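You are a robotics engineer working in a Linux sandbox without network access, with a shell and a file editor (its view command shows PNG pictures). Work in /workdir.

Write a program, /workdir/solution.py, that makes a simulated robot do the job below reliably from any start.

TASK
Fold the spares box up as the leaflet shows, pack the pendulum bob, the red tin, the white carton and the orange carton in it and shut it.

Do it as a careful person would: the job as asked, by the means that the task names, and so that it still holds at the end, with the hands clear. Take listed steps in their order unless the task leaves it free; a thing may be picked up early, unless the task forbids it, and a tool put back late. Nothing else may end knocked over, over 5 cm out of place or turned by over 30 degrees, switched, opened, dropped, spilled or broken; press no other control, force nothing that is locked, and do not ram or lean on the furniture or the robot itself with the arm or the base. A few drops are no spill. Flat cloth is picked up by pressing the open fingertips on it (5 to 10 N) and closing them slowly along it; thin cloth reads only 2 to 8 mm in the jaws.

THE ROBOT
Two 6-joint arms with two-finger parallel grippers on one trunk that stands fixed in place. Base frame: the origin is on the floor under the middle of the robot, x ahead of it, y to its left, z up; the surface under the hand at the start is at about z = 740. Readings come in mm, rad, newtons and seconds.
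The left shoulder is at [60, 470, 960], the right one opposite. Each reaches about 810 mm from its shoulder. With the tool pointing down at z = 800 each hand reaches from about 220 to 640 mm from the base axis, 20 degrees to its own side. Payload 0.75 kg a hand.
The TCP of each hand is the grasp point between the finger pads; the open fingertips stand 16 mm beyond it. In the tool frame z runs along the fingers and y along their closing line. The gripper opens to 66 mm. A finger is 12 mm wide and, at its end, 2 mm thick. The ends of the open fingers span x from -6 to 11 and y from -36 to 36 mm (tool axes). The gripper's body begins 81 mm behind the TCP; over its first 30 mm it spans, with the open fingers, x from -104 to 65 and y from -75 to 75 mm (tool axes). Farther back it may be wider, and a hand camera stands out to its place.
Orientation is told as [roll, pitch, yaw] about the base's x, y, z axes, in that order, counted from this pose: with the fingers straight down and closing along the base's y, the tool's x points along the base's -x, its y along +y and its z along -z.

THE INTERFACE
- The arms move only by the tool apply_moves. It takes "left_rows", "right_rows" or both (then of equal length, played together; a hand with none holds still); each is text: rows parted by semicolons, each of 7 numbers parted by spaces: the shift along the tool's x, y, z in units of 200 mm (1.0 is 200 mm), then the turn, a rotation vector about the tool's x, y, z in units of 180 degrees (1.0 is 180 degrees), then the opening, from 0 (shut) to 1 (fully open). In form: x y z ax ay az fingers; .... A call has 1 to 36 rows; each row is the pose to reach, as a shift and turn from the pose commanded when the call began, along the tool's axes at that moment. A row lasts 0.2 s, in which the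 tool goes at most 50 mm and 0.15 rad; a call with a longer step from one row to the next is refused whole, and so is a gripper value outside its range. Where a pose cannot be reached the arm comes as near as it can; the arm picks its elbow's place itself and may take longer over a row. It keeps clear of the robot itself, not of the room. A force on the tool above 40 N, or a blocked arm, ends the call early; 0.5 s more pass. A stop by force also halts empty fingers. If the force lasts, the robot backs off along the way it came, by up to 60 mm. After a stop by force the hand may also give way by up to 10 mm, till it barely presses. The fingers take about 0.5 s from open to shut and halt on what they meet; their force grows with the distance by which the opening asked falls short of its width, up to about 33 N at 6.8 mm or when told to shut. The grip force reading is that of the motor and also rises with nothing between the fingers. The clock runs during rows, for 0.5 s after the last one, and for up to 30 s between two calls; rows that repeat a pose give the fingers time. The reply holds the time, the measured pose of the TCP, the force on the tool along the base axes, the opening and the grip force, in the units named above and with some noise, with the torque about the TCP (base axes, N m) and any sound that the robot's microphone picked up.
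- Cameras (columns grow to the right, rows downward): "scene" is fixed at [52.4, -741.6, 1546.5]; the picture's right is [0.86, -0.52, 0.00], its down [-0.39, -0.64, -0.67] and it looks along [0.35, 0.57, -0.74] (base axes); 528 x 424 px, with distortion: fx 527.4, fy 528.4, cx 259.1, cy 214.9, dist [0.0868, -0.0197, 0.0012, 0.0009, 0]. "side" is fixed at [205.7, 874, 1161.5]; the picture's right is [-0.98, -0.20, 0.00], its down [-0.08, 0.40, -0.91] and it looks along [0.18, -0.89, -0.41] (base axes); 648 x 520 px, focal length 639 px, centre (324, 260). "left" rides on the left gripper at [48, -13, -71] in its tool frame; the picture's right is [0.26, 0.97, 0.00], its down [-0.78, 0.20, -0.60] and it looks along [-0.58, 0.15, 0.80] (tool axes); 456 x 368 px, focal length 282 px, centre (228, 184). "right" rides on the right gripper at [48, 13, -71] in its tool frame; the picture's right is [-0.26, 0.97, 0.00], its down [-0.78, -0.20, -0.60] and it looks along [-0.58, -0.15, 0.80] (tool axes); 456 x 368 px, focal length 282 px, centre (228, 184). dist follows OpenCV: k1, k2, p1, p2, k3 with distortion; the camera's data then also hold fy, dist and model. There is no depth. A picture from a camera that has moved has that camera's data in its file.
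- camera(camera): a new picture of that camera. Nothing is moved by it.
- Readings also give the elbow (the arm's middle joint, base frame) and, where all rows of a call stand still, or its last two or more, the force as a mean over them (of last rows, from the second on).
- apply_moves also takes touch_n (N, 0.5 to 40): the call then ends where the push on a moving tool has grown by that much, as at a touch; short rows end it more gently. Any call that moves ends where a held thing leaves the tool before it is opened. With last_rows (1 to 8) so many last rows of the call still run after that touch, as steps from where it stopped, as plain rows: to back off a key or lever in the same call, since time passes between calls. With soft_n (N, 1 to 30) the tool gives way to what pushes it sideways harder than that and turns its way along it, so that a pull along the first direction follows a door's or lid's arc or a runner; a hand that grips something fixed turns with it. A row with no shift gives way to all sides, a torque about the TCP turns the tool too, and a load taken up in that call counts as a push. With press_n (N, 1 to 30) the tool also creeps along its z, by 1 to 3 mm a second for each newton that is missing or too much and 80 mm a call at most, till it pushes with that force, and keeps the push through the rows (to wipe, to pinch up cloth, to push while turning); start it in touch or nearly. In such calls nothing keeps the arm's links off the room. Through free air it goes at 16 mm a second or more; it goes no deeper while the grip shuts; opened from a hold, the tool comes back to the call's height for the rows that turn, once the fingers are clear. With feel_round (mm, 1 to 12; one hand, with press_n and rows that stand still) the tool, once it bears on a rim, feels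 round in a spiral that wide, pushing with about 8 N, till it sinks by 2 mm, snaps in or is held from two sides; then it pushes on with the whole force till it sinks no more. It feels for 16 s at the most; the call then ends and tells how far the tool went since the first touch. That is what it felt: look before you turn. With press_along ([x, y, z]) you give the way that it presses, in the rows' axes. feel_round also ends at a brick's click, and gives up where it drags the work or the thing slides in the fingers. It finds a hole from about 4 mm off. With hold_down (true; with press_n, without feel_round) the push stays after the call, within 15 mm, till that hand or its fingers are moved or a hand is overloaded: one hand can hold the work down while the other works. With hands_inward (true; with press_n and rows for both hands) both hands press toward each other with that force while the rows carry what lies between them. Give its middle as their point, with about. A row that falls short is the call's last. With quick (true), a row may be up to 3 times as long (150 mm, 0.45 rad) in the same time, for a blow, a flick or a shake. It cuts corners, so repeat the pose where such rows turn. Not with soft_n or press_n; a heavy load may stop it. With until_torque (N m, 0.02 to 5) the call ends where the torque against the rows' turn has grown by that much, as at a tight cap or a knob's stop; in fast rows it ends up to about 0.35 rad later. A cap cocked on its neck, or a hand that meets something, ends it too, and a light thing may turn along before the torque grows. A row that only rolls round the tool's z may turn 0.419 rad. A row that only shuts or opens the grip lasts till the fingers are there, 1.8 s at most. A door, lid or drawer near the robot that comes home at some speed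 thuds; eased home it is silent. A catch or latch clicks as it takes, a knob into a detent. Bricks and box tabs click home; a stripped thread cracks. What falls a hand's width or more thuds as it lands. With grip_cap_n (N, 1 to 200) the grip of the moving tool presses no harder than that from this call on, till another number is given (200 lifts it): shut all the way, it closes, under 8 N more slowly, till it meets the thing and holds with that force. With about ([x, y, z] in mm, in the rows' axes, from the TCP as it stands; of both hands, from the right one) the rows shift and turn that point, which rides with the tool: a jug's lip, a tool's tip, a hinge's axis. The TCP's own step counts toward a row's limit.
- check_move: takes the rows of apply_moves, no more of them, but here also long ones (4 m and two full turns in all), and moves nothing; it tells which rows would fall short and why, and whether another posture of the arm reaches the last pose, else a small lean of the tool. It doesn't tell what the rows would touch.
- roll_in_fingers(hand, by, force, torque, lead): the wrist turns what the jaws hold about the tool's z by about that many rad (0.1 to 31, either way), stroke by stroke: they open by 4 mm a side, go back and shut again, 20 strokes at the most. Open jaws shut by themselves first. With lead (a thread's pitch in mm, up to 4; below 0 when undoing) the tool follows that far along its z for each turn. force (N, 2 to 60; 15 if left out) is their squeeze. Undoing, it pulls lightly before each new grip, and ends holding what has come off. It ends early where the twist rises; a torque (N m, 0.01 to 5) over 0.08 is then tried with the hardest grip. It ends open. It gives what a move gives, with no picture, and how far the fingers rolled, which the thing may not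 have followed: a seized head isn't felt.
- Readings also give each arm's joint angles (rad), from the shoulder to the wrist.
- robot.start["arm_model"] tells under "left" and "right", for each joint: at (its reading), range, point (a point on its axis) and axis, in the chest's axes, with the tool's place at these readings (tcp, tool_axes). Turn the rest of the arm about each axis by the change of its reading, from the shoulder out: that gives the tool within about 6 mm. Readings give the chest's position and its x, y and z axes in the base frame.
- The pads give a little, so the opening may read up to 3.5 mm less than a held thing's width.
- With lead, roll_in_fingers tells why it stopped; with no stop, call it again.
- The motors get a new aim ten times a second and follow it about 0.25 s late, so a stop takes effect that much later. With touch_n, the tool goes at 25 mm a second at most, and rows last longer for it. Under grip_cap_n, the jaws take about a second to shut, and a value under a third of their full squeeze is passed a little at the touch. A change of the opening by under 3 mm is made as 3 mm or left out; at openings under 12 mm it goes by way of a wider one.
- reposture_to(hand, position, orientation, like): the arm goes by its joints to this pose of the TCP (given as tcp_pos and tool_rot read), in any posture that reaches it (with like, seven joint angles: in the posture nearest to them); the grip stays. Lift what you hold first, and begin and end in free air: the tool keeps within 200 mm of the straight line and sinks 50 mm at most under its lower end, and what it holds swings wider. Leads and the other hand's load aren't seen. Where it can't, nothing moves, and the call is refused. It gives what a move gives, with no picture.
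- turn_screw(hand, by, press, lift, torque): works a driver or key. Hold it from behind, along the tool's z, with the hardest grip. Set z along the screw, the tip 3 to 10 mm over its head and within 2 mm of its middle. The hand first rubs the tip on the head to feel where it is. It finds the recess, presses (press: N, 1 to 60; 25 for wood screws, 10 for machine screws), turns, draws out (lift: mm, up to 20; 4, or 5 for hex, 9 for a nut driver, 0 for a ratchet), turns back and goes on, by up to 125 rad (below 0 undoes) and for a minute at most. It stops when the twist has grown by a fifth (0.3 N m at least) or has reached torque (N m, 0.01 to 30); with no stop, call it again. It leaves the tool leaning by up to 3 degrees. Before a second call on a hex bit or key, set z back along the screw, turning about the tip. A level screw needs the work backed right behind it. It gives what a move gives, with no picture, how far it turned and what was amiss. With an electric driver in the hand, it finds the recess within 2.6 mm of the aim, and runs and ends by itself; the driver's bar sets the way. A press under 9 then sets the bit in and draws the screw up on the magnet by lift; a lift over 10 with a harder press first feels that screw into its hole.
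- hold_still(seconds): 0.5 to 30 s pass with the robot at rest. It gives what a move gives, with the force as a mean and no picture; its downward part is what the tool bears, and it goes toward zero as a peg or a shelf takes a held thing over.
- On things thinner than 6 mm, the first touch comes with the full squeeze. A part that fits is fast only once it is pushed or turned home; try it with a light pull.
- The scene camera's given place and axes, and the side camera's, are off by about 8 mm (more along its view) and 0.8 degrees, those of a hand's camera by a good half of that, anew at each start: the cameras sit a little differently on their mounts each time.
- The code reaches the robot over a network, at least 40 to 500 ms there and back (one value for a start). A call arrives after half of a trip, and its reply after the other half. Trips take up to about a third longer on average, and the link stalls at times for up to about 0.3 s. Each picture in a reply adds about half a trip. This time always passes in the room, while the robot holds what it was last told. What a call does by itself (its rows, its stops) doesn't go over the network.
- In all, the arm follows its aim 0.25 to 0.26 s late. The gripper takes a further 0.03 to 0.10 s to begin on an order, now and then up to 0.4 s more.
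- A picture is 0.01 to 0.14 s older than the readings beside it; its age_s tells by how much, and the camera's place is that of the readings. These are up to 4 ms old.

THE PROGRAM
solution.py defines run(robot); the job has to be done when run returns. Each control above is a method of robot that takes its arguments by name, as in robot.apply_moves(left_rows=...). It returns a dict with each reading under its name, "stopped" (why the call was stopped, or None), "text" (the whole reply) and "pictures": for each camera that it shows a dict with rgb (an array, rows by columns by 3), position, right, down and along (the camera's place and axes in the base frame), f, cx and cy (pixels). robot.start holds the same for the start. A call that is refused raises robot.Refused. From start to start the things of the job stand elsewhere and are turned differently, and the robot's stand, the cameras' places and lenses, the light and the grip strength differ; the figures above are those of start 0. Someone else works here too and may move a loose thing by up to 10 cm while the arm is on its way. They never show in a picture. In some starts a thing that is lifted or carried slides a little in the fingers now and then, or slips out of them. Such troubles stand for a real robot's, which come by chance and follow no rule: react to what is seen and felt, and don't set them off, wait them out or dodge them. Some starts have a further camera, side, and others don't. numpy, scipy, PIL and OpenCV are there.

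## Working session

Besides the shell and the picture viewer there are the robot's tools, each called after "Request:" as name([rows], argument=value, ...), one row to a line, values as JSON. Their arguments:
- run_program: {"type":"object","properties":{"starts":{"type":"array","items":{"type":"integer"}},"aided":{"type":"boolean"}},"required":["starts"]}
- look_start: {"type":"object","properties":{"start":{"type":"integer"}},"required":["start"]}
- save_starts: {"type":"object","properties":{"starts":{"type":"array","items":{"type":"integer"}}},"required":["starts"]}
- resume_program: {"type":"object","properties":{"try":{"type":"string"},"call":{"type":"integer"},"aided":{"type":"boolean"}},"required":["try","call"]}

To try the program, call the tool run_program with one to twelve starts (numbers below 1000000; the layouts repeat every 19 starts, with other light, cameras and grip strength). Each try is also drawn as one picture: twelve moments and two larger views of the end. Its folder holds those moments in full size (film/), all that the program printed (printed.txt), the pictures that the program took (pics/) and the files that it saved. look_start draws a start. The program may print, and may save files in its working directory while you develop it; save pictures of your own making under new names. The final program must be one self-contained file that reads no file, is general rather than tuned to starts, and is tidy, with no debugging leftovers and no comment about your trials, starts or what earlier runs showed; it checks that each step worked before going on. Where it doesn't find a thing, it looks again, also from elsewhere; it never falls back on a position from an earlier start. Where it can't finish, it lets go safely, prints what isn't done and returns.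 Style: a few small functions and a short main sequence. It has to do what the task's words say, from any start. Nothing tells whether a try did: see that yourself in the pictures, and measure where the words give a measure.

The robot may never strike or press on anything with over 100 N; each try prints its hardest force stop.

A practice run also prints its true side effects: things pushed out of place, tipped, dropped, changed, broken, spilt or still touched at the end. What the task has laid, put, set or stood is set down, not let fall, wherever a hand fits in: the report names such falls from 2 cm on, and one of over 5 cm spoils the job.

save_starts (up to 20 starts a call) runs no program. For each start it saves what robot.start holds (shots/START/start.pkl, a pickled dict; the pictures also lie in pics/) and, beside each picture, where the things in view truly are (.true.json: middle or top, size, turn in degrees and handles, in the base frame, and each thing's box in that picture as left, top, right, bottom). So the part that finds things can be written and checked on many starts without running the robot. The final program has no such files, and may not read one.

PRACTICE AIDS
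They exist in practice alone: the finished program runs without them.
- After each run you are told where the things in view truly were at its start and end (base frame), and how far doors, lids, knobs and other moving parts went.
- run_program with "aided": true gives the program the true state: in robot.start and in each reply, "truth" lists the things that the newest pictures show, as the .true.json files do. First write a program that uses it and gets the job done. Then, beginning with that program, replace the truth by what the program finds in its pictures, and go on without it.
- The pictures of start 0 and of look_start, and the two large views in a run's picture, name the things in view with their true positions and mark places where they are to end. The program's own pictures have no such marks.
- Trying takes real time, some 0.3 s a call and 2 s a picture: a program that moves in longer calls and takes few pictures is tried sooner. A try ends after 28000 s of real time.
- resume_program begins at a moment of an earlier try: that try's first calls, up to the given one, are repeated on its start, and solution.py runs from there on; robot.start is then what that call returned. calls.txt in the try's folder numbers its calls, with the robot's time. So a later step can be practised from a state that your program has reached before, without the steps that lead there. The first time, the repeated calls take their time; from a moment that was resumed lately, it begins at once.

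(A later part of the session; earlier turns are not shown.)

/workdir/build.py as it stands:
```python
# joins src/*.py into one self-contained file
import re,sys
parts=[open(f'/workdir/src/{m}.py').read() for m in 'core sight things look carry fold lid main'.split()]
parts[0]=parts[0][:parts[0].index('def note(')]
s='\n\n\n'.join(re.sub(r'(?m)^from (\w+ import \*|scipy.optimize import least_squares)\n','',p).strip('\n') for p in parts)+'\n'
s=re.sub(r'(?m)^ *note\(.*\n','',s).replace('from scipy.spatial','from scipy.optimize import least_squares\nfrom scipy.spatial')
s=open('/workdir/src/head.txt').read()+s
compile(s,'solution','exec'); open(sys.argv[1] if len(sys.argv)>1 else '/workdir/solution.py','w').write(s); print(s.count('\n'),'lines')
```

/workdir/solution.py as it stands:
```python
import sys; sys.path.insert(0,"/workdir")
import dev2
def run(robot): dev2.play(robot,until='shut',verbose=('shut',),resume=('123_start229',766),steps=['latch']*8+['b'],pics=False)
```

```bash
cd /workdir; cat src/lid.py; cat src/main.py
```

```text
from fold import *

TIPPING = [(14, 0), (28, 0), (42, 0), (56, 0), (70, 0), (84, 0), (92, 0), (92, 6), (84, 0), (70, 0), (56, 0), (42, 0), (28, 0), (14, 0), (0, 0)]


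def raise_lid(job):
    """Tip the box onto its back and forward again, which leaves the back wall and the lid raised."""
    for _ in range(4):
        place_box(job, FRONT)
        with Hold(job.right, job.box, "front wall", -5) as hold:
            for tilt, press in TIPPING:
                job.right.move(hold.spot(tilt=tilt, press=press), spin=4)
                note(f"tipped {tilt} {press}", job.right)
            job.know(job.box.bent({"back wall": 30, "lid": 12}))
        job.see(job.right, -120, {"back wall": (0, 30, 52), "lid": (0, 12, 32)})
        if job.box.angles["back wall"] + job.box.angles["lid"] > 28:
            return
    raise Stuck("the lid could not be raised")


def twist_tab(arm, box, name, point, aslant, goal, rise):
    """Grip a wing or the flap at a point and twist it far round, so that it springs back square; the lid is let rise meanwhile."""
    start = box.angles[name]

    def spot(bend, width, back=0, lift=0):
        up = rise * max(bend, 0) / goal
        T = box.bent({name: bend, "back wall": box.angles["back wall"] + up, "lid": box.angles["lid"] + 0.7 * up}).frames()[name]
        pointing = T[:3, :3] @ turn(Z, slant) @ Y
        return hand(put(T, (*point, CARD / 2)) - back * pointing + Z * lift, aimed(flip * T[:3, 2], pointing), width / GAP)
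    for slant, flip in product(aslant * vec(1, 0.7, 1.3, 0.4, 0), (1, -1)):
        way = [spot(bend, 0) for bend in np.linspace(start, goal, 24)]
        if arm.reaches(spot(start, 40, 40, 40), spot(start, 40, 40), *way):
            break
    arm.travel(spot(start, 40, 40, 40), spot(start, 40, 40))
    arm.move(spot(start, 40), *[spot(start, 0)] * 4, step=14)
    note("grip", arm)
    end = start
    if 0.8 < arm.width < 6:
        arm.move(*way, spin=7.5)
        note("twisted", arm)
        arm.rig.robot.hold_still(seconds=30)
        end = 0.55 * goal - 3
        arm.move(*[spot(bend, 0) for bend in np.linspace(goal - 7, end, 10)], spin=7.5)
    arm.move(*[spot(end, 26)] * 2, spin=7.5)
    arm.move(spot(end, 26, 50), free=True)


TABS = {"left lid wing": ((365, -55), (114, -268), 15, 165, 23), "right lid wing": ((385, -55), (-114, -268), -20, 165, 0),
        "lid flap": ((372, -55), (20, -324), -25, 142, -1.7)}


def fold_tabs(job):
    """Fold the lid's wings and flap, and draw the box to where it is packed."""
    lid = {"back wall": (0, 28, 52), "lid": (0, 13, 32)}
    with Hold(job.left, job.box, "front wall", 20) as hold:
        for name, (place, point, aslant, goal, rise) in TABS.items():
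            square = 0.55 * goal
            job.know(Box(hold.drag(place), job.box.angles))
            job.see(job.right, -200)
            for _ in range(3):
                if job.box.angles[name] < square - 12:
                    twist_tab(job.right, job.box, name, point, aslant, goal, rise)
                    job.see(job.right, -200, {name: (-10, square, 110), **lid})
            if job.box.angles[name] < square - 12:
                raise Stuck(f"the {name} is not folded")
        job.right.rest()
        job.know(Box(hold.drag(PACKING), job.box.angles))
    job.see(job.left, 0)


class Lid:
    """Spots at which the right hand pushes the lid and the left one steadies the box or tucks the flap in."""

    def __init__(self, job):
        self.box, self.u, self.v = job.box, job.box.along(1, 0, 0), job.box.along(0, 1, 0)
        self.flip = min((1, -1), key=lambda flip: job.left.strain(hand(self.box.at(0, 84, 48), aimed(flip * self.v, lean(-self.v, 45)), 0)))

    def push(self, wall, lid, along, pitch, force=0, clear=0):
        """Two fingertips on the lid's back, so far along it, with the back wall and the lid at these angles."""
        T = self.box.bent({"back wall": wall, "lid": lid}).frames()["lid"]
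        R = max((aimed(flip * self.u, lean(self.v, 90 - pitch)) for flip in (1, -1)), key=lambda axes: axes[2, 0])
        return hand(put(T, (0, -135.7 - along, -4 - clear)), R, 0.3, 0, T[:3, 2] * force)

    def steady(self, back=0, push=(0, 0)):
        """The fingers astride the front wall's outer edge."""
        R = aimed(self.flip * self.v, turn(Z, 15) @ lean(-self.v, 45))
        return hand(self.box.at(0, 83.5, 47.5) - back * R[:, 2], R, 11 / GAP, 0, self.box.along(0, *push))

    def tuck(self, lid, flap, force=0, clear=0):
        """A fingertip on the flap's face."""
        T = self.box.bent({"back wall": 90, "lid": lid, "lid flap": flap}).frames()["lid flap"]
        return hand(put(T, (0, -322.7, -clear)), aimed(self.flip * self.v, lean(-self.v, 36)), 0, -self.flip, -self.v * force)


def steady_box(arm, lid):
    arm.travel(lid.steady(60), stay=True)
    arm.move(lid.steady(10), lid.steady(), lid.steady(0, (0, -6)), lid.steady(0, (-2, -10)), step=10)
    note("steady", arm)


def come_behind(arm, lid, spot):
    """Bring the pushing hand to a Spot from behind the lid."""
    arm.travel(spot._replace(T=frame(-70 * lid.v + 15 * Z) @ spot.T))
    arm.move(spot, step=14)


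def prop_lid(job, more):
    """Push the lid far over by its end, so that it stays steep enough for the hand to get at its hinge."""
    left, right, lid = job.left, job.right, Lid(job)
    start, goal = vec(job.box.angles["back wall"], job.box.angles["lid"]), vec(78 + more, 52 + more / 2)

    def spot(share, clear=0):
        wall, top = start + share * (goal - start)
        return lid.push(wall, top, 122, max((wall + top) / 2 - 15, 20), 1.5 * (clear == 0), clear)
    steady_box(left, lid)
    come_behind(right, lid, spot(0, 12))
    right.move(*[spot(share) for share in np.linspace(0, 1, 12)], step=10)
    note("push far", right)
    job.rig.robot.hold_still(seconds=30)
    right.move(*[spot(share, 2) for share in np.linspace(1, 0.3, 8)], spot(0.15, 20), step=10)
    right.move(spot(0, 20)._replace(T=frame(-70 * lid.v + 15 * Z) @ spot(0, 20).T), free=True)
    left.move(lid.steady(), lid.steady(18), lid.steady(60), step=10, free=True)
    job.know(job.box.bent({"back wall": 45, "lid": 35}))
    left.rest()


def shut_lid(job):
    """Push the back wall up, then the lid over, steering the flap inside the front wall; false if the lid does not go down."""
    left, right, lid = job.left, job.right, Lid(job)
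    wall, top = job.box.angles["back wall"], job.box.angles["lid"]
    steady_box(left, lid)
    come_behind(right, lid, lid.push(wall, top, 26, np.clip(wall + top - 40, 28, 36), clear=12))
    for way in [push for push in PUSHES if push[0] > wall + 8]:
        right.move(lid.push(*way), step=8)
        note(f"push {way[:3]}", right)
    left.move(lid.steady(), lid.steady(18), step=10)
    job.rig.move({right: [lid.push(90, 68, 92, 60, 3)], left: [lid.tuck(68, 80, 0, 20)]}, step=4)
    left.move(lid.tuck(68, 80), lid.tuck(68, 108, 4), step=4)
    note("tuck", left)
    job.rig.move({right: [lid.push(90, angle, 92, 60, 4) for angle in (71, 74, 77, 80)], left: [lid.tuck(angle, 108, 4) for angle in (71, 74, 77, 80)]},
                 step=4)
    note("tucked", left)
    left.move(lid.tuck(78, 90, 0, 30), raised(lid.tuck(78, 90, 0, 60), TABLE + 130), step=8, free=True)
    right.move(lid.push(90, 86, 92, 60, 5), step=4)
    for force in range(5, 26, 4):
        right.move(lid.push(90, 90, 92, 60, force), step=4)
        note("pressed", right)
        height = right.tip()[2] - TABLE
        if height < 51.5 or height > 66 and force > 5:
            break
    job.rig.robot.hold_still(seconds=10)
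    right.move(lid.push(90, 90, 92, 60), lid.push(90, 90, 92, 60, 0, 10), step=4)
    right.move(lid.push(90, 90, 92, 60, 0, 90), free=True)
    left.rest()
    return height < 58


PUSHES = [(58, 36, 24, 36, 2), (75, 34, 20, 38, 4), (90, 36, 20, 42, 6), (90, 44, 24, 45, 6), (90, 50, 42, 50, 5), (90, 58, 55, 55, 4),
          (90, 58, 75, 58, 3), (90, 60, 95, 60, 3), (90, 62, 92, 60, 3)]


def shut(job):
    def slope():
        return job.box.angles["back wall"] + job.box.angles["lid"]
    job.see(job.right, -100)
    for attempt in range(6):
        if slope() < 64:
            prop_lid(job, min(5 * attempt, 10))
            job.see(job.right, -100, {"back wall": (10, 40, 64), "lid": (10, 30, 64)})
            continue
        down = shut_lid(job)
        job.see(job.right, 0, {"back wall": (20, 88 if down else 52, 90), "lid": (20, 92 if down else 54, 95)})
        if down and slope() > 165:
            return job.right.rest()
    raise Stuck("the lid is not shut")
from lid import *


def fold_sides(job):
    job.see(job.right, -30)
    place_box(job, FAR_SIDE)
    calibrate_arms(job)
    fold_side(job, "left side", FAR_SIDE, 146)
    fold_side(job, "right side", NEAR_SIDE, 139)


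def fold_all_ears(job):
    place_box(job, BACK_EARS)
    fold_ears(job, "back", job.right, Pin(job.left, job.box, 60, 40), -70)
    lift_inner_wall(job)
    place_box(job, FRONT)
    fold_ears(job, "front", job.left, Pin(job.right, job.box, -35, 30), 90)


STEPS = [find_blank, clear_table, fold_sides, fold_all_ears, fold_front, raise_lid, fold_tabs, pack, shut]


def let_go(rig):
    for arm in (rig.left, rig.right):
        loose = Spot(arm.pose, max(arm.grip, min(arm.width / GAP + 0.2, 1)))
        arm.move(loose, loose, raised(loose, rig.headroom + 30), step=20, free=True)


def run(robot):
    job = Job(robot)
    for number, step in enumerate(STEPS):
        try:
            step(job)
        except (Stuck, robot.Refused) as reason:
            print(f"Stopped, as {reason}. Not done:", ", ".join(left.__name__.replace("_", " ") for left in STEPS[number:]))
            return let_go(job.rig)
    print("The box is folded, packed and shut.")
```

```bash
cd /workdir; python3 build.py; cmp solution.py old/solution_123.py && echo same; wc -l solution.py
```

```text
1635 lines
same
1635 solution.py
```

Request:
run_program(starts=[240,241,242,243,244,245,246,247,248,249,250,251], aided=false)

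```text
start 240: the program ran to its end; ended at 2381 s after 956 calls; force stops 0; side effects: none; picture: runs/127_start240/film.png
truly, at the start (base frame, mm): spares box middle [488.0, -257.0, 741.0], turned 170.0 degrees; pendulum bob middle [566.0, 93.0, 749.0], turned -121.0 degrees; spares box inside top [487.0, -259.0, 743.0], turned 170.0 degrees; red tin middle [328.0, 61.0, 749.0], turned 9.0 degrees; white carton middle [455.0, 196.0, 749.0], turned 66.0 degrees; orange carton middle [589.0, -19.0, 750.0], turned 165.0 degrees; spares box right side middle [378.0, -238.0, 741.0], turned to 0.0 degrees (shut 90.0, open 0.0); spares box right back ear middle [359.0, -347.0, 741.0], turned to 0.0 degrees (shut 90.0, open 0.0); spares box right front ear middle [398.0, -128.0, 741.0], turned to -0.0 degrees (shut 90.0, open 0.0); spares box front wall middle [507.0, -148.0, 741.0], turned to -0.0 degrees (shut 90.0, open 0.0); spares box back wall middle [469.0, -367.0, 741.0], turned to -0.0 degrees (shut 90.0, open 0.0); spares box wall top middle [512.0, -120.0, 741.0], turned to -0.0 degrees (shut 90.0, open 0.0); pendulum spider middle [502.0, 280.0, 765.0], turned -92.0 degrees; spares box inner wall middle [516.0, -93.0, 741.0], turned to 0.0 degrees (shut 90.0, open 0.0); spares box left side middle [597.0, -276.0, 741.0], turned to 0.0 degrees (shut 90.0, open 0.0); spares box right lid wing middle [350.0, -457.0, 741.0], turned to 0.0 degrees (shut 90.0, open 0.0)
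truly, at the end (base frame, mm): spares box middle [358.0, 57.0, 741.0], turned -178.0 degrees; pendulum bob middle [323.0, 93.0, 752.0], turned -180.0 degrees; spares box inside top [358.0, 55.0, 743.0], turned -178.0 degrees; red tin middle [392.0, 97.0, 752.0], turned 36.0 degrees; white carton middle [400.0, 27.0, 752.0], turned 91.0 degrees; orange carton middle [328.0, 11.0, 753.0], turned 91.0 degrees; yellow carton middle [360.0, -685.0, 750.0], turned -10.0 degrees; pendulum spider middle [502.0, 280.0, 765.0], turned -92.0 degrees; spares box wall top middle [356.0, 140.0, 791.0], turned to 88.0 degrees (shut 90.0, open 0.0); spares box front wall middle [356.0, 144.0, 766.0], turned to 89.4 degrees (shut 90.0, open 0.0); spares box right front ear middle [299.0, 139.0, 766.0], turned to 89.6 degrees (shut 90.0, open 0.0); spares box inner wall middle [356.0, 136.0, 767.0], turned to 91.2 degrees (shut 90.0, open 0.0); spares box lid flap middle [356.0, 132.0, 764.0], turned to 86.1 degrees (shut 90.0, open 0.0); green carton middle [500.0, -690.0, 749.0], turned 7.0 degrees; spares box left front ear middle [413.0, 142.0, 766.0], turned to 89.6 degrees (shut 90.0, open 0.0); hour two tile middle [560.0, 520.0, 745.0], turned -95.0 degrees
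truly, parts that move: spares box right side turns from 90 (shut) to 0 (open) degrees: 0 at the start, 0 to 138.5 on the way, 89.6 at the end; spares box right back ear turns from 90 (shut) to 0 (open) degrees: 0 at the start, -8.1 to 152.7 on the way, 89.5 at the end; spares box right front ear turns from 90 (shut) to 0 (open) degrees: -0 at the start, -8.1 to 154.7 on the way, 89.6 at the end; spares box front wall turns from 90 (shut) to 0 (open) degrees: -0 at the start, -0.5 to 90.6 on the way, 89.4 at the end; spares box back wall turns from 90 (shut) to 0 (open) degrees: -0 at the start, -0.3 to 90.5 on the way, 88.5 at the end; spares box wall top turns from 90 (shut) to 0 (open) degrees: -0 at the start, -0.4 to 105.6 on the way, 88 at the end; spares box inner wall turns from 90 (shut) to 0 (open) degrees: 0 at the start, 0 to 107.6 on the way, 91.2 at the end; spares box left side turns from 90 (shut) to 0 (open) degrees: 0 at the start, 0 to 141.4 on the way, 89.6 at the end
The box is folded, packed and shut.

start 241: the program ran to its end; ended at 2297 s after 989 calls; force stops 0; side effects: none; picture: runs/127_start241/film.png
truly, at the start (base frame, mm): spares box middle [408.0, -295.0, 741.0], turned 168.0 degrees; pendulum bob middle [353.0, 120.0, 749.0], turned 5.0 degrees; spares box inside top [408.0, -297.0, 743.0], turned 168.0 degrees; red tin middle [379.0, 40.0, 749.0], turned 81.0 degrees; white carton middle [326.0, 394.0, 749.0], turned 11.0 degrees; orange carton middle [609.0, 69.0, 750.0], turned 153.0 degrees; spares box front wall middle [431.0, -186.0, 741.0], turned to -0.0 degrees (shut 90.0, open 0.0); spares box wall top middle [437.0, -159.0, 741.0], turned to -0.0 degrees (shut 90.0, open 0.0); spares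 box right front ear middle [323.0, -162.0, 741.0], turned to -0.0 degrees (shut 90.0, open 0.0); spares box right side middle [299.0, -272.0, 741.0], turned to 0.0 degrees (shut 90.0, open 0.0); spares box inner wall middle [443.0, -132.0, 741.0], turned to 0.0 degrees (shut 90.0, open 0.0); spares box left front ear middle [540.0, -208.0, 741.0], turned to -0.0 degrees (shut 90.0, open 0.0); spares box left side middle [517.0, -318.0, 741.0], turned to 0.0 degrees (shut 90.0, open 0.0); spares box back wall middle [385.0, -404.0, 741.0], turned to -0.0 degrees (shut 90.0, open 0.0); spares box right back ear middle [277.0, -380.0, 741.0], turned to 0.0 degrees (shut 90.0, open 0.0); spares box left back ear middle [494.0, -426.0, 741.0], turned to 0.0 degrees (shut 90.0, open 0.0)
truly, at the end (base frame, mm): spares box middle [368.0, 58.0, 741.0], turned -177.0 degrees; pendulum bob middle [333.0, 91.0, 752.0], turned 4.0 degrees; spares box inside top [368.0, 56.0, 743.0], turned -177.0 degrees; red tin middle [400.0, 98.0, 752.0], turned 96.0 degrees; white carton middle [413.0, 25.0, 752.0], turned -85.0 degrees; orange carton middle [339.0, 11.0, 753.0], turned 93.0 degrees; yellow carton middle [310.0, -685.0, 750.0], turned -10.0 degrees; pendulum spider middle [452.0, 280.0, 765.0], turned -92.0 degrees; green carton middle [450.0, -690.0, 749.0], turned 7.0 degrees; hour two tile middle [510.0, 520.0, 745.0], turned -95.0 degrees; spares box wall top middle [364.0, 141.0, 791.0], turned to 89.6 degrees (shut 90.0, open 0.0); spares box front wall middle [364.0, 144.0, 766.0], turned to 89.4 degrees (shut 90.0, open 0.0); spares box right front ear middle [307.0, 138.0, 766.0], turned to 89.6 degrees (shut 90.0, open 0.0); spares box inner wall middle [364.0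, 137.0, 766.0], turned to 89.6 degrees (shut 90.0, open 0.0); spares box lid flap middle [365.0, 133.0, 767.0], turned to 86.1 degrees (shut 90.0, open 0.0); spares box left front ear middle [422.0, 144.0, 766.0], turned to 89.6 degrees (shut 90.0, open 0.0)
truly, parts that move: spares box front wall turns from 90 (shut) to 0 (open) degrees: -0 at the start, -0.5 to 91 on the way, 89.4 at the end; spares box wall top turns from 90 (shut) to 0 (open) degrees: -0 at the start, -0.9 to 108.1 on the way, 89.6 at the end; spares box right front ear turns from 90 (shut) to 0 (open) degrees: -0 at the start, -9.1 to 151.9 on the way, 89.6 at the end; spares box right side turns from 90 (shut) to 0 (open) degrees: 0 at the start, 0 to 138.9 on the way, 89.6 at the end; spares box inner wall turns from 90 (shut) to 0 (open) degrees: 0 at the start, 0 to 107.7 on the way, 89.6 at the end; spares box left front ear turns from 90 (shut) to 0 (open) degrees: -0 at the start, -7.2 to 155.8 on the way, 89.6 at the end; spares box left side turns from 90 (shut) to 0 (open) degrees: 0 at the start, 0 to 138 on the way, 89.6 at the end; spares box back wall turns from 90 (shut) to 0 (open) degrees: -0 at the start, -0.2 to 90.5 on the way, 87.5 at the end
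The box is folded, packed and shut.

start 242: the program ran to its end; ended at 2138 s after 821 calls; force stops 0; side effects: none; picture: runs/127_start242/film.png
truly, at the start (base frame, mm): spares box middle [365.0, -130.0, 741.0], turned 171.0 degrees; pendulum bob middle [343.0, 99.0, 749.0], turned -134.0 degrees; spares box inside top [365.0, -131.0, 743.0], turned 171.0 degrees; red tin middle [439.0, 160.0, 749.0], turned 12.0 degrees; white carton middle [322.0, 244.0, 749.0], turned 73.0 degrees; orange carton middle [583.0, -30.0, 750.0], turned -1.0 degrees; pendulum spider middle [452.0, 330.0, 765.0], turned -92.0 degrees; gilt bezel ring middle [620.0, 395.0, 748.0], turned -90.0 degrees; spares box right side middle [255.0, -112.0, 741.0], turned to 0.0 degrees (shut 90.0, open 0.0); spares box right back ear middle [238.0, -222.0, 741.0], turned to 0.0 degrees (shut 90.0, open 0.0); hour two tile middle [510.0, 570.0, 745.0], turned -95.0 degrees; spares box right front ear middle [273.0, -1.0, 741.0], turned to -0.0 degrees (shut 90.0, open 0.0); spares box back wall middle [348.0, -240.0, 741.0], turned to -0.0 degrees (shut 90.0, open 0.0); spares box inner wall middle [391.0, 35.0, 741.0], turned to 0.0 degrees (shut 90.0, open 0.0); spares box front wall middle [382.0, -20.0, 741.0], turned to -0.0 degrees (shut 90.0, open 0.0); hour nine tile middle [595.0, 570.0, 745.0], turned -76.0 degrees
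truly, at the end (base frame, mm): spares box middle [381.0, 37.0, 741.0], turned 179.0 degrees; pendulum bob middle [349.0, 66.0, 752.0], turned 175.0 degrees; spares box inside top [381.0, 35.0, 743.0], turned 179.0 degrees; red tin middle [417.0, 76.0, 752.0], turned 15.0 degrees; white carton middle [420.0, -6.0, 752.0], turned 89.0 degrees; orange carton middle [348.0, -6.0, 753.0], turned 89.0 degrees; yellow carton middle [310.0, -635.0, 750.0], turned -10.0 degrees; pendulum spider middle [452.0, 330.0, 765.0], turned -92.0 degrees; green carton middle [450.0, -640.0, 749.0], turned 7.0 degrees; hour two tile middle [510.0, 570.0, 745.0], turned -95.0 degrees; spares box wall top middle [383.0, 120.0, 791.0], turned to 89.6 degrees (shut 90.0, open 0.0); spares box right front ear middle [325.0, 121.0, 766.0], turned to 89.6 degrees (shut 90.0, open 0.0); spares box front wall middle [383.0, 124.0, 766.0], turned to 89.4 degrees (shut 90.0, open 0.0); spares box inner wall middle [382.0, 116.0, 766.0], turned to 89.6 degrees (shut 90.0, open 0.0); spares box lid flap middle [382.0, 112.0, 773.0], turned to 87.8 degrees (shut 90.0, open 0.0); spares box left front ear middle [440.0, 119.0, 766.0], turned to 89.6 degrees (shut 90.0, open 0.0)
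truly, parts that move: spares box right side turns from 90 (shut) to 0 (open) degrees: 0 at the start, 0 to 137.6 on the way, 89.6 at the end; spares box right back ear turns from 90 (shut) to 0 (open) degrees: 0 at the start, -6.4 to 150.1 on the way, 89.4 at the end; spares box right front ear turns from 90 (shut) to 0 (open) degrees: -0 at the start, -6.4 to 152.8 on the way, 89.6 at the end; spares box back wall turns from 90 (shut) to 0 (open) degrees: -0 at the start, -0.3 to 90.6 on the way, 87.3 at the end; spares box inner wall turns from 90 (shut) to 0 (open) degrees: 0 at the start, 0 to 109.2 on the way, 89.6 at the end; spares box front wall turns from 90 (shut) to 0 (open) degrees: -0 at the start, -0.6 to 90.6 on the way, 89.4 at the end; spares box wall top turns from 90 (shut) to 0 (open) degrees: -0 at the start, -0.1 to 109.5 on the way, 89.6 at the end; spares box lid turns from 90 (shut) to 0 (open) degrees: 0 at the start, -0.1 to 93.1 on the way, 91.7 at the end
The box is folded, packed and shut.

start 243: the program ran to its end; ended at 2062 s after 795 calls; force stops 0; side effects: none; picture: runs/127_start243/film.png
truly, at the start (base frame, mm): spares box middle [400.0, -251.0, 741.0], turned 154.0 degrees; pendulum bob middle [328.0, 55.0, 749.0], turned 37.0 degrees; spares box inside top [399.0, -252.0, 743.0], turned 154.0 degrees; red tin middle [497.0, 5.0, 749.0], turned 179.0 degrees; white carton middle [328.0, 278.0, 749.0], turned 124.0 degrees; orange carton middle [600.0, 106.0, 750.0], turned 144.0 degrees; spares box right front ear middle [348.0, -102.0, 741.0], turned to -0.0 degrees (shut 90.0, open 0.0); spares box right side middle [299.0, -203.0, 741.0], turned to 0.0 degrees (shut 90.0, open 0.0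); spares box front wall middle [448.0, -151.0, 741.0], turned to -0.0 degrees (shut 90.0, open 0.0); spares box wall top middle [460.0, -125.0, 741.0], turned to -0.0 degrees (shut 90.0, open 0.0); spares box inner wall middle [472.0, -101.0, 741.0], turned to 0.0 degrees (shut 90.0, open 0.0); pendulum spider middle [452.0, 280.0, 765.0], turned -92.0 degrees; spares box right back ear middle [252.0, -303.0, 741.0], turned to 0.0 degrees (shut 90.0, open 0.0); spares box back wall middle [352.0, -351.0, 741.0], turned to -0.0 degrees (shut 90.0, open 0.0); spares box left front ear middle [548.0, -197.0, 741.0], turned to -0.0 degrees (shut 90.0, open 0.0); spares box left side middle [500.0, -299.0, 741.0], turned to 0.0 degrees (shut 90.0, open 0.0)
truly, at the end (base frame, mm): spares box middle [378.0, 32.0, 741.0], turned 178.0 degrees; pendulum bob middle [348.0, 67.0, 752.0], turned 3.0 degrees; spares box inside top [378.0, 30.0, 743.0], turned 178.0 degrees; red tin middle [414.0, 69.0, 752.0], turned 162.0 degrees; white carton middle [419.0, -3.0, 752.0], turned 89.0 degrees; orange carton middle [346.0, -9.0, 753.0], turned 88.0 degrees; yellow carton middle [310.0, -685.0, 750.0], turned -10.0 degrees; pendulum spider middle [452.0, 280.0, 765.0], turned -92.0 degrees; green carton middle [450.0, -690.0, 749.0], turned 7.0 degrees; hour two tile middle [510.0, 520.0, 745.0], turned -95.0 degrees; spares box wall top middle [381.0, 116.0, 791.0], turned to 88.1 degrees (shut 90.0, open 0.0); spares box right front ear middle [324.0, 117.0, 766.0], turned to 89.6 degrees (shut 90.0, open 0.0); spares box front wall middle [381.0, 119.0, 766.0], turned to 89.4 degrees (shut 90.0, open 0.0); spares box lid flap middle [381.0, 107.0, 774.0], turned to 87.9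 degrees (shut 90.0, open 0.0); spares box inner wall middle [381.0, 112.0, 767.0], turned to 91.0 degrees (shut 90.0, open 0.0); hour one tile middle [510.0, 605.0, 745.0], turned -71.0 degrees
truly, parts that move: spares box right front ear turns from 90 (shut) to 0 (open) degrees: -0 at the start, -6.9 to 150.6 on the way, 89.6 at the end; spares box right side turns from 90 (shut) to 0 (open) degrees: 0 at the start, 0 to 137.9 on the way, 89.6 at the end; spares box front wall turns from 90 (shut) to 0 (open) degrees: -0 at the start, -0.3 to 90.6 on the way, 89.4 at the end; spares box wall top turns from 90 (shut) to 0 (open) degrees: -0 at the start, -0.3 to 109.1 on the way, 88.1 at the end; spares box inner wall turns from 90 (shut) to 0 (open) degrees: 0 at the start, 0 to 107.5 on the way, 91 at the end; spares box right back ear turns from 90 (shut) to 0 (open) degrees: 0 at the start, -6.8 to 152.8 on the way, 89.4 at the end; spares box back wall turns from 90 (shut) to 0 (open) degrees: -0 at the start, -0.2 to 90.6 on the way, 87.3 at the end; spares box left front ear turns from 90 (shut) to 0 (open) degrees: -0 at the start, -12.9 to 151.3 on the way, 89.6 at the end
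The box is folded, packed and shut.

start 244: the program ran to its end; ended at 2028 s after 754 calls; force stops 0; side effects: none; picture: runs/127_start244/film.png
truly, at the start (base frame, mm): spares box middle [394.0, -163.0, 741.0], turned -168.0 degrees; pendulum bob middle [548.0, 117.0, 749.0], turned 132.0 degrees; spares box inside top [394.0, -164.0, 743.0], turned -168.0 degrees; red tin middle [449.0, 138.0, 749.0], turned -91.0 degrees; white carton middle [246.0, 304.0, 749.0], turned 67.0 degrees; orange carton middle [352.0, 101.0, 750.0], turned 75.0 degrees; pendulum spider middle [402.0, 330.0, 765.0], turned -92.0 degrees; spares box right front ear middle [262.0, -75.0, 741.0], turned to -0.0 degrees (shut 90.0, open 0.0); spares box right side middle [285.0, -186.0, 741.0], turned to 0.0 degrees (shut 90.0, open 0.0); spares box front wall middle [371.0, -54.0, 741.0], turned to -0.0 degrees (shut 90.0, open 0.0); spares box wall top middle [365.0, -26.0, 741.0], turned to -0.0 degrees (shut 90.0, open 0.0); spares box inner wall middle [360.0, 0.0, 741.0], turned to 0.0 degrees (shut 90.0, open 0.0); spares box right back ear middle [308.0, -294.0, 741.0], turned to 0.0 degrees (shut 90.0, open 0.0); spares box left front ear middle [480.0, -30.0, 741.0], turned to -0.0 degrees (shut 90.0, open 0.0); spares box back wall middle [417.0, -272.0, 741.0], turned to -0.0 degrees (shut 90.0, open 0.0); gilt bezel ring middle [570.0, 395.0, 748.0], turned -90.0 degrees
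truly, at the end (base frame, mm): spares box middle [356.0, 56.0, 741.0], turned -177.0 degrees; pendulum bob middle [321.0, 87.0, 752.0], turned 5.0 degrees; spares box inside top [356.0, 54.0, 743.0], turned -177.0 degrees; red tin middle [386.0, 97.0, 752.0], turned -81.0 degrees; white carton middle [400.0, 26.0, 752.0], turned 93.0 degrees; orange carton middle [325.0, 10.0, 753.0], turned 93.0 degrees; pendulum spider middle [402.0, 330.0, 765.0], turned -92.0 degrees; yellow carton middle [260.0, -635.0, 750.0], turned -10.0 degrees; green carton middle [400.0, -640.0, 749.0], turned 7.0 degrees; hour two tile middle [460.0, 570.0, 745.0], turned -95.0 degrees; spares box wall top middle [352.0, 139.0, 791.0], turned to 89.6 degrees (shut 90.0, open 0.0); spares box front wall middle [352.0, 143.0, 766.0], turned to 89.4 degrees (shut 90.0, open 0.0); spares box right front ear middle [295.0, 136.0, 766.0], turned to 89.6 degrees (shut 90.0, open 0.0); gilt bezel ring middle [570.0, 395.0, 748.0], turned -90.0 degrees; spares box inner wall middle [352.0, 136.0, 766.0], turned to 89.6 degrees (shut 90.0, open 0.0); spares box lid flap middle [352.0, 131.0, 767.0], turned to 86.0 degrees (shut 90.0, open 0.0)
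truly, parts that move: spares box right front ear turns from 90 (shut) to 0 (open) degrees: -0 at the start, -5.5 to 154.5 on the way, 89.6 at the end; spares box right side turns from 90 (shut) to 0 (open) degrees: 0 at the start, 0 to 137.2 on the way, 89.7 at the end; spares box front wall turns from 90 (shut) to 0 (open) degrees: -0 at the start, -0.6 to 91.1 on the way, 89.4 at the end; spares box wall top turns from 90 (shut) to 0 (open) degrees: -0 at the start, -0 to 108.4 on the way, 89.6 at the end; spares box inner wall turns from 90 (shut) to 0 (open) degrees: 0 at the start, 0 to 107.3 on the way, 89.6 at the end; spares box right back ear turns from 90 (shut) to 0 (open) degrees: 0 at the start, -5.4 to 151.2 on the way, 89.4 at the end; spares box left front ear turns from 90 (shut) to 0 (open) degrees: -0 at the start, -12.2 to 154.1 on the way, 89.6 at the end; spares box back wall turns from 90 (shut) to 0 (open) degrees: -0 at the start, -0.3 to 90.6 on the way, 87.5 at the end
The box is folded, packed and shut.

start 245: the program ran to its end; ended at 519 s after 208 calls; force stops 0; side effects: none; picture: runs/127_start245/film.png
truly, at the start (base frame, mm): spares box middle [430.0, -334.0, 741.0], turned 155.0 degrees; pendulum bob middle [635.0, -130.0, 749.0], turned 53.0 degrees; spares box inside top [429.0, -335.0, 743.0], turned 155.0 degrees; red tin middle [258.0, -2.0, 749.0], turned -86.0 degrees; white carton middle [299.0, 211.0, 749.0], turned 12.0 degrees; orange carton middle [521.0, 52.0, 750.0], turned 124.0 degrees; spares box right side middle [329.0, -287.0, 741.0], turned to 0.0 degrees (shut 90.0, open 0.0); spares box right front ear middle [376.0, -185.0, 741.0], turned to -0.0 degrees (shut 90.0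, open 0.0); pendulum spider middle [452.0, 180.0, 765.0], turned -92.0 degrees; spares box front wall middle [476.0, -233.0, 741.0], turned to -0.0 degrees (shut 90.0, open 0.0); spares box wall top middle [488.0, -207.0, 741.0], turned to -0.0 degrees (shut 90.0, open 0.0); spares box inner wall middle [499.0, -182.0, 741.0], turned to 0.0 degrees (shut 90.0, open 0.0); spares box right back ear middle [283.0, -388.0, 741.0], turned to 0.0 degrees (shut 90.0, open 0.0); spares box back wall middle [383.0, -435.0, 741.0], turned to -0.0 degrees (shut 90.0, open 0.0); spares box left side middle [531.0, -380.0, 741.0], turned to 0.0 degrees (shut 90.0, open 0.0); spares box left front ear middle [578.0, -278.0, 741.0], turned to -0.0 degrees (shut 90.0, open 0.0)
truly, at the end (base frame, mm): spares box middle [430.0, -334.0, 741.0], turned 155.0 degrees; pendulum bob middle [635.0, -130.0, 749.0], turned 53.0 degrees; spares box inside top [429.0, -335.0, 743.0], turned 155.0 degrees; red tin middle [315.0, 415.0, 749.0], turned -32.0 degrees; white carton middle [295.0, 314.0, 749.0], turned 22.0 degrees; orange carton middle [403.0, 275.0, 750.0], turned 136.0 degrees; spares box lid middle [339.0, -531.0, 741.0], turned to 0.0 degrees (shut 90.0, open 0.0); spares box lid flap middle [297.0, -623.0, 741.0], turned to 0.0 degrees (shut 90.0, open 0.0); hour two tile middle [510.0, 420.0, 745.0], turned -95.0 degrees; pendulum spider middle [452.0, 180.0, 765.0], turned -92.0 degrees; spares box right lid wing middle [246.0, -492.0, 741.0], turned to 0.0 degrees (shut 90.0, open 0.0); spares box left lid wing middle [430.0, -576.0, 741.0], turned to 0.0 degrees (shut 90.0, open 0.0); gilt bezel ring middle [620.0, 245.0, 748.0], turned -90.0 degrees; hour nine tile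 middle [595.0, 420.0, 745.0], turned -76.0 degrees; spares box back wall middle [383.0, -435.0, 741.0], turned to -0.0 degrees (shut 90.0, open 0.0); hour one tile middle [510.0, 505.0, 745.0], turned -71.0 degrees
truly, parts that move: spares box right side turns from 90 (shut) to 0 (open) degrees: 0 at the start, 0 to 0 on the way, 0 at the end; spares box right front ear turns from 90 (shut) to 0 (open) degrees: -0 at the start, -0 to -0 on the way, -0 at the end; spares box front wall turns from 90 (shut) to 0 (open) degrees: -0 at the start, -0 to -0 on the way, -0 at the end; spares box wall top turns from 90 (shut) to 0 (open) degrees: -0 at the start, -0 to -0 on the way, -0 at the end; spares box inner wall turns from 90 (shut) to 0 (open) degrees: 0 at the start, 0 to 0 on the way, 0 at the end; spares box right back ear turns from 90 (shut) to 0 (open) degrees: 0 at the start, 0 to 0 on the way, 0 at the end; spares box back wall turns from 90 (shut) to 0 (open) degrees: -0 at the start, -0 to -0 on the way, -0 at the end; spares box left side turns from 90 (shut) to 0 (open) degrees: 0 at the start, 0 to 0 on the way, 0 at the end
Stopped, as the orange carton is not to be found. Not done: clear table, fold sides, fold all ears, fold front, raise lid, fold tabs, pack, shut

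start 246: the program ran to its end; ended at 2157 s after 887 calls; force stops 0; side effects: none; picture: runs/127_start246/film.png
truly, at the start (base frame, mm): spares box middle [360.0, -235.0, 741.0], turned 157.0 degrees; pendulum bob middle [233.0, 64.0, 749.0], turned 21.0 degrees; spares box inside top [359.0, -237.0, 743.0], turned 157.0 degrees; red tin middle [616.0, 44.0, 749.0], turned -175.0 degrees; white carton middle [247.0, 325.0, 749.0], turned 75.0 degrees; orange carton middle [515.0, 66.0, 750.0], turned -93.0 degrees; spares box left side middle [462.0, -279.0, 741.0], turned to 0.0 degrees (shut 90.0, open 0.0); spares box leaflet middle [632.0, -272.0, 873.0], turned -93.0 degrees; spares box left back ear middle [418.0, -381.0, 741.0], turned to 0.0 degrees (shut 90.0, open 0.0); spares box back wall middle [315.0, -338.0, 741.0], turned to -0.0 degrees (shut 90.0, open 0.0); spares box left front ear middle [506.0, -176.0, 741.0], turned to -0.0 degrees (shut 90.0, open 0.0); spares box front wall middle [404.0, -133.0, 741.0], turned to -0.0 degrees (shut 90.0, open 0.0); spares box wall top middle [415.0, -108.0, 741.0], turned to -0.0 degrees (shut 90.0, open 0.0); spares box right side middle [258.0, -191.0, 741.0], turned to 0.0 degrees (shut 90.0, open 0.0); spares box inner wall middle [426.0, -82.0, 741.0], turned to 0.0 degrees (shut 90.0, open 0.0); spares box right front ear middle [302.0, -88.0, 741.0], turned to -0.0 degrees (shut 90.0, open 0.0)
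truly, at the end (base frame, mm): spares box middle [370.0, 40.0, 741.0], turned -180.0 degrees; pendulum bob middle [336.0, 73.0, 752.0], turned 1.0 degrees; spares box inside top [370.0, 39.0, 743.0], turned -180.0 degrees; red tin middle [404.0, 76.0, 752.0], turned 163.0 degrees; white carton middle [416.0, 7.0, 752.0], turned 90.0 degrees; orange carton middle [341.0, -4.0, 753.0], turned -90.0 degrees; pendulum spider middle [402.0, 330.0, 765.0], turned -92.0 degrees; yellow carton middle [260.0, -635.0, 750.0], turned -10.0 degrees; green carton middle [400.0, -640.0, 749.0], turned 7.0 degrees; hour two tile middle [460.0, 570.0, 745.0], turned -95.0 degrees; gilt bezel ring middle [570.0, 395.0, 748.0], turned -90.0 degrees; spares box wall top middle [370.0, 124.0, 791.0], turned to 88.1 degrees (shut 90.0, open 0.0); spares box right front ear middle [312.0, 124.0, 766.0], turned to 89.6 degrees (shut 90.0, open 0.0); spares box front wall middle [370.0, 127.0, 766.0], turned to 89.4 degrees (shut 90.0, open 0.0); spares box inner wall middle [370.0, 120.0, 767.0], turned to 91.1 degrees (shut 90.0, open 0.0); spares box lid flap middle [370.0, 116.0, 773.0], turned to 87.7 degrees (shut 90.0, open 0.0)
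truly, parts that move: spares box left side turns from 90 (shut) to 0 (open) degrees: 0 at the start, 0 to 140.2 on the way, 89.5 at the end; spares box left back ear turns from 90 (shut) to 0 (open) degrees: 0 at the start, -11.7 to 154 on the way, 89.4 at the end; spares box back wall turns from 90 (shut) to 0 (open) degrees: -0 at the start, -0.3 to 90.6 on the way, 87.3 at the end; spares box left front ear turns from 90 (shut) to 0 (open) degrees: -0 at the start, -11.8 to 154.1 on the way, 89.6 at the end; spares box front wall turns from 90 (shut) to 0 (open) degrees: -0 at the start, -0.9 to 90.6 on the way, 89.4 at the end; spares box wall top turns from 90 (shut) to 0 (open) degrees: -0 at the start, -0.3 to 108.1 on the way, 88.1 at the end; spares box right side turns from 90 (shut) to 0 (open) degrees: 0 at the start, 0 to 137.4 on the way, 89.5 at the end; spares box inner wall turns from 90 (shut) to 0 (open) degrees: 0 at the start, 0 to 107.9 on the way, 91.1 at the end
The box is folded, packed and shut.

start 247: the program ran to its end; ended at 1978 s after 783 calls; force stops 0; side effects: none; picture: runs/127_start247/film.png
truly, at the start (base frame, mm): spares box middle [402.0, -218.0, 741.0], turned -168.0 degrees; pendulum bob middle [257.0, 120.0, 749.0], turned -18.0 degrees; spares box inside top [402.0, -220.0, 743.0], turned -168.0 degrees; red tin middle [537.0, -63.0, 749.0], turned -157.0 degrees; white carton middle [275.0, 397.0, 749.0], turned 56.0 degrees; orange carton middle [395.0, 53.0, 750.0], turned -81.0 degrees; spares box front wall middle [378.0, -109.0, 741.0], turned to -0.0 degrees (shut 90.0, open 0.0); spares box wall top middle [372.0, -82.0, 741.0], turned to -0.0 degrees (shut 90.0, open 0.0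); spares box right side middle [293.0, -242.0, 741.0], turned to 0.0 degrees (shut 90.0, open 0.0); spares box right front ear middle [269.0, -132.0, 741.0], turned to -0.0 degrees (shut 90.0, open 0.0); spares box inner wall middle [366.0, -55.0, 741.0], turned to 0.0 degrees (shut 90.0, open 0.0); spares box left side middle [510.0, -194.0, 741.0], turned to 0.0 degrees (shut 90.0, open 0.0); spares box left front ear middle [486.0, -85.0, 741.0], turned to -0.0 degrees (shut 90.0, open 0.0); spares box back wall middle [425.0, -327.0, 741.0], turned to -0.0 degrees (shut 90.0, open 0.0); spares box right back ear middle [317.0, -350.0, 741.0], turned to 0.0 degrees (shut 90.0, open 0.0); pendulum spider middle [402.0, 330.0, 765.0], turned -92.0 degrees
truly, at the end (base frame, mm): spares box middle [358.0, 50.0, 741.0], turned -179.0 degrees; pendulum bob middle [323.0, 87.0, 752.0], turned 3.0 degrees; spares box inside top [358.0, 48.0, 743.0], turned -179.0 degrees; red tin middle [392.0, 92.0, 752.0], turned -105.0 degrees; white carton middle [400.0, 14.0, 752.0], turned -89.0 degrees; orange carton middle [326.0, 5.0, 753.0], turned -89.0 degrees; pendulum spider middle [402.0, 330.0, 765.0], turned -92.0 degrees; yellow carton middle [260.0, -635.0, 750.0], turned -10.0 degrees; green carton middle [400.0, -640.0, 749.0], turned 7.0 degrees; hour two tile middle [460.0, 570.0, 745.0], turned -95.0 degrees; spares box wall top middle [357.0, 134.0, 791.0], turned to 90.3 degrees (shut 90.0, open 0.0); gilt bezel ring middle [570.0, 395.0, 748.0], turned -90.0 degrees; spares box front wall middle [357.0, 137.0, 766.0], turned to 89.4 degrees (shut 90.0, open 0.0); spares box right front ear middle [300.0, 133.0, 766.0], turned to 89.6 degrees (shut 90.0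, open 0.0); spares box lid flap middle [358.0, 125.0, 774.0], turned to 88.0 degrees (shut 90.0, open 0.0); spares box inner wall middle [357.0, 130.0, 766.0], turned to 88.9 degrees (shut 90.0, open 0.0)
truly, parts that move: spares box front wall turns from 90 (shut) to 0 (open) degrees: -0 at the start, -0.2 to 90.6 on the way, 89.4 at the end; spares box wall top turns from 90 (shut) to 0 (open) degrees: -0 at the start, -0.1 to 106.9 on the way, 90.3 at the end; spares box right side turns from 90 (shut) to 0 (open) degrees: 0 at the start, 0 to 137.3 on the way, 89.6 at the end; spares box right front ear turns from 90 (shut) to 0 (open) degrees: -0 at the start, -5.7 to 151.4 on the way, 89.6 at the end; spares box inner wall turns from 90 (shut) to 0 (open) degrees: 0 at the start, 0 to 107.4 on the way, 88.9 at the end; spares box left side turns from 90 (shut) to 0 (open) degrees: 0 at the start, 0 to 138.8 on the way, 89.6 at the end; spares box left front ear turns from 90 (shut) to 0 (open) degrees: -0 at the start, -8.8 to 159.2 on the way, 89.6 at the end; spares box back wall turns from 90 (shut) to 0 (open) degrees: -0 at the start, -0.5 to 90.5 on the way, 87.3 at the end
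The box is folded, packed and shut.

start 248: the program ran to its end; ended at 1903 s after 773 calls; force stops 0; side effects: none; picture: runs/127_start248/film.png
truly, at the start (base frame, mm): spares box middle [284.0, -177.0, 741.0], turned 170.0 degrees; pendulum bob middle [260.0, 118.0, 749.0], turned 139.0 degrees; spares box inside top [284.0, -179.0, 743.0], turned 170.0 degrees; red tin middle [515.0, 25.0, 749.0], turned 68.0 degrees; white carton middle [407.0, 439.0, 749.0], turned -94.0 degrees; orange carton middle [442.0, 173.0, 750.0], turned 11.0 degrees; pendulum spider middle [402.0, 330.0, 765.0], turned -92.0 degrees; spares box inner wall middle [313.0, -13.0, 741.0], turned to -0.0 degrees (shut 90.0, open 0.0); spares box front wall middle [303.0, -68.0, 741.0], turned to -0.0 degrees (shut 90.0, open 0.0); spares box wall top middle [308.0, -40.0, 741.0], turned to -0.0 degrees (shut 90.0, open 0.0); spares box right front ear middle [194.0, -47.0, 741.0], turned to -0.0 degrees (shut 90.0, open 0.0); spares box right side middle [174.0, -158.0, 741.0], turned to 0.0 degrees (shut 90.0, open 0.0); spares box left front ear middle [413.0, -86.0, 741.0], turned to -0.0 degrees (shut 90.0, open 0.0); spares box left side middle [393.0, -197.0, 741.0], turned to 0.0 degrees (shut 90.0, open 0.0); gilt bezel ring middle [570.0, 395.0, 748.0], turned -90.0 degrees; spares box back wall middle [264.0, -287.0, 741.0], turned to -0.0 degrees (shut 90.0, open 0.0)
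truly, at the end (base frame, mm): spares box middle [374.0, 41.0, 741.0], turned -180.0 degrees; pendulum bob middle [342.0, 74.0, 752.0], turned -176.0 degrees; spares box inside top [374.0, 40.0, 743.0], turned -180.0 degrees; red tin middle [411.0, 81.0, 752.0], turned 47.0 degrees; white carton middle [419.0, 10.0, 752.0], turned -90.0 degrees; orange carton middle [344.0, -3.0, 753.0], turned -90.0 degrees; pendulum spider middle [402.0, 330.0, 765.0], turned -92.0 degrees; yellow carton middle [260.0, -635.0, 750.0], turned -10.0 degrees; green carton middle [400.0, -640.0, 749.0], turned 7.0 degrees; hour two tile middle [460.0, 570.0, 745.0], turned -95.0 degrees; gilt bezel ring middle [570.0, 395.0, 748.0], turned -90.0 degrees; spares box wall top middle [374.0, 125.0, 791.0], turned to 90.4 degrees (shut 90.0, open 0.0); spares box right front ear middle [317.0, 125.0, 766.0], turned to 89.6 degrees (shut 90.0, open 0.0); spares box front wall middle [374.0, 128.0, 766.0], turned to 89.4 degrees (shut 90.0, open 0.0); spares box inner wall middle [374.0, 121.0, 766.0], turned to 88.7 degrees (shut 90.0, open 0.0); spares box lid flap middle [374.0, 117.0, 773.0], turned to 87.7 degrees (shut 90.0, open 0.0)
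truly, parts that move: spares box inner wall turns from 90 (shut) to 0 (open) degrees: -0 at the start, -0 to 107.6 on the way, 88.7 at the end; spares box front wall turns from 90 (shut) to 0 (open) degrees: -0 at the start, -0.2 to 90.6 on the way, 89.4 at the end; spares box wall top turns from 90 (shut) to 0 (open) degrees: -0 at the start, -0.1 to 112.6 on the way, 90.4 at the end; spares box right front ear turns from 90 (shut) to 0 (open) degrees: -0 at the start, -11.9 to 150.5 on the way, 89.6 at the end; spares box right side turns from 90 (shut) to 0 (open) degrees: 0 at the start, 0 to 140.3 on the way, 89.6 at the end; spares box left front ear turns from 90 (shut) to 0 (open) degrees: -0 at the start, -9.6 to 150.8 on the way, 89.6 at the end; spares box left side turns from 90 (shut) to 0 (open) degrees: 0 at the start, 0 to 139.2 on the way, 89.6 at the end; spares box back wall turns from 90 (shut) to 0 (open) degrees: -0 at the start, -0.3 to 90.6 on the way, 87.3 at the end
The box is folded, packed and shut.

start 249: the program ran to its end; ended at 2483 s after 872 calls; force stops 0; side effects: none; picture: runs/127_start249/film.png
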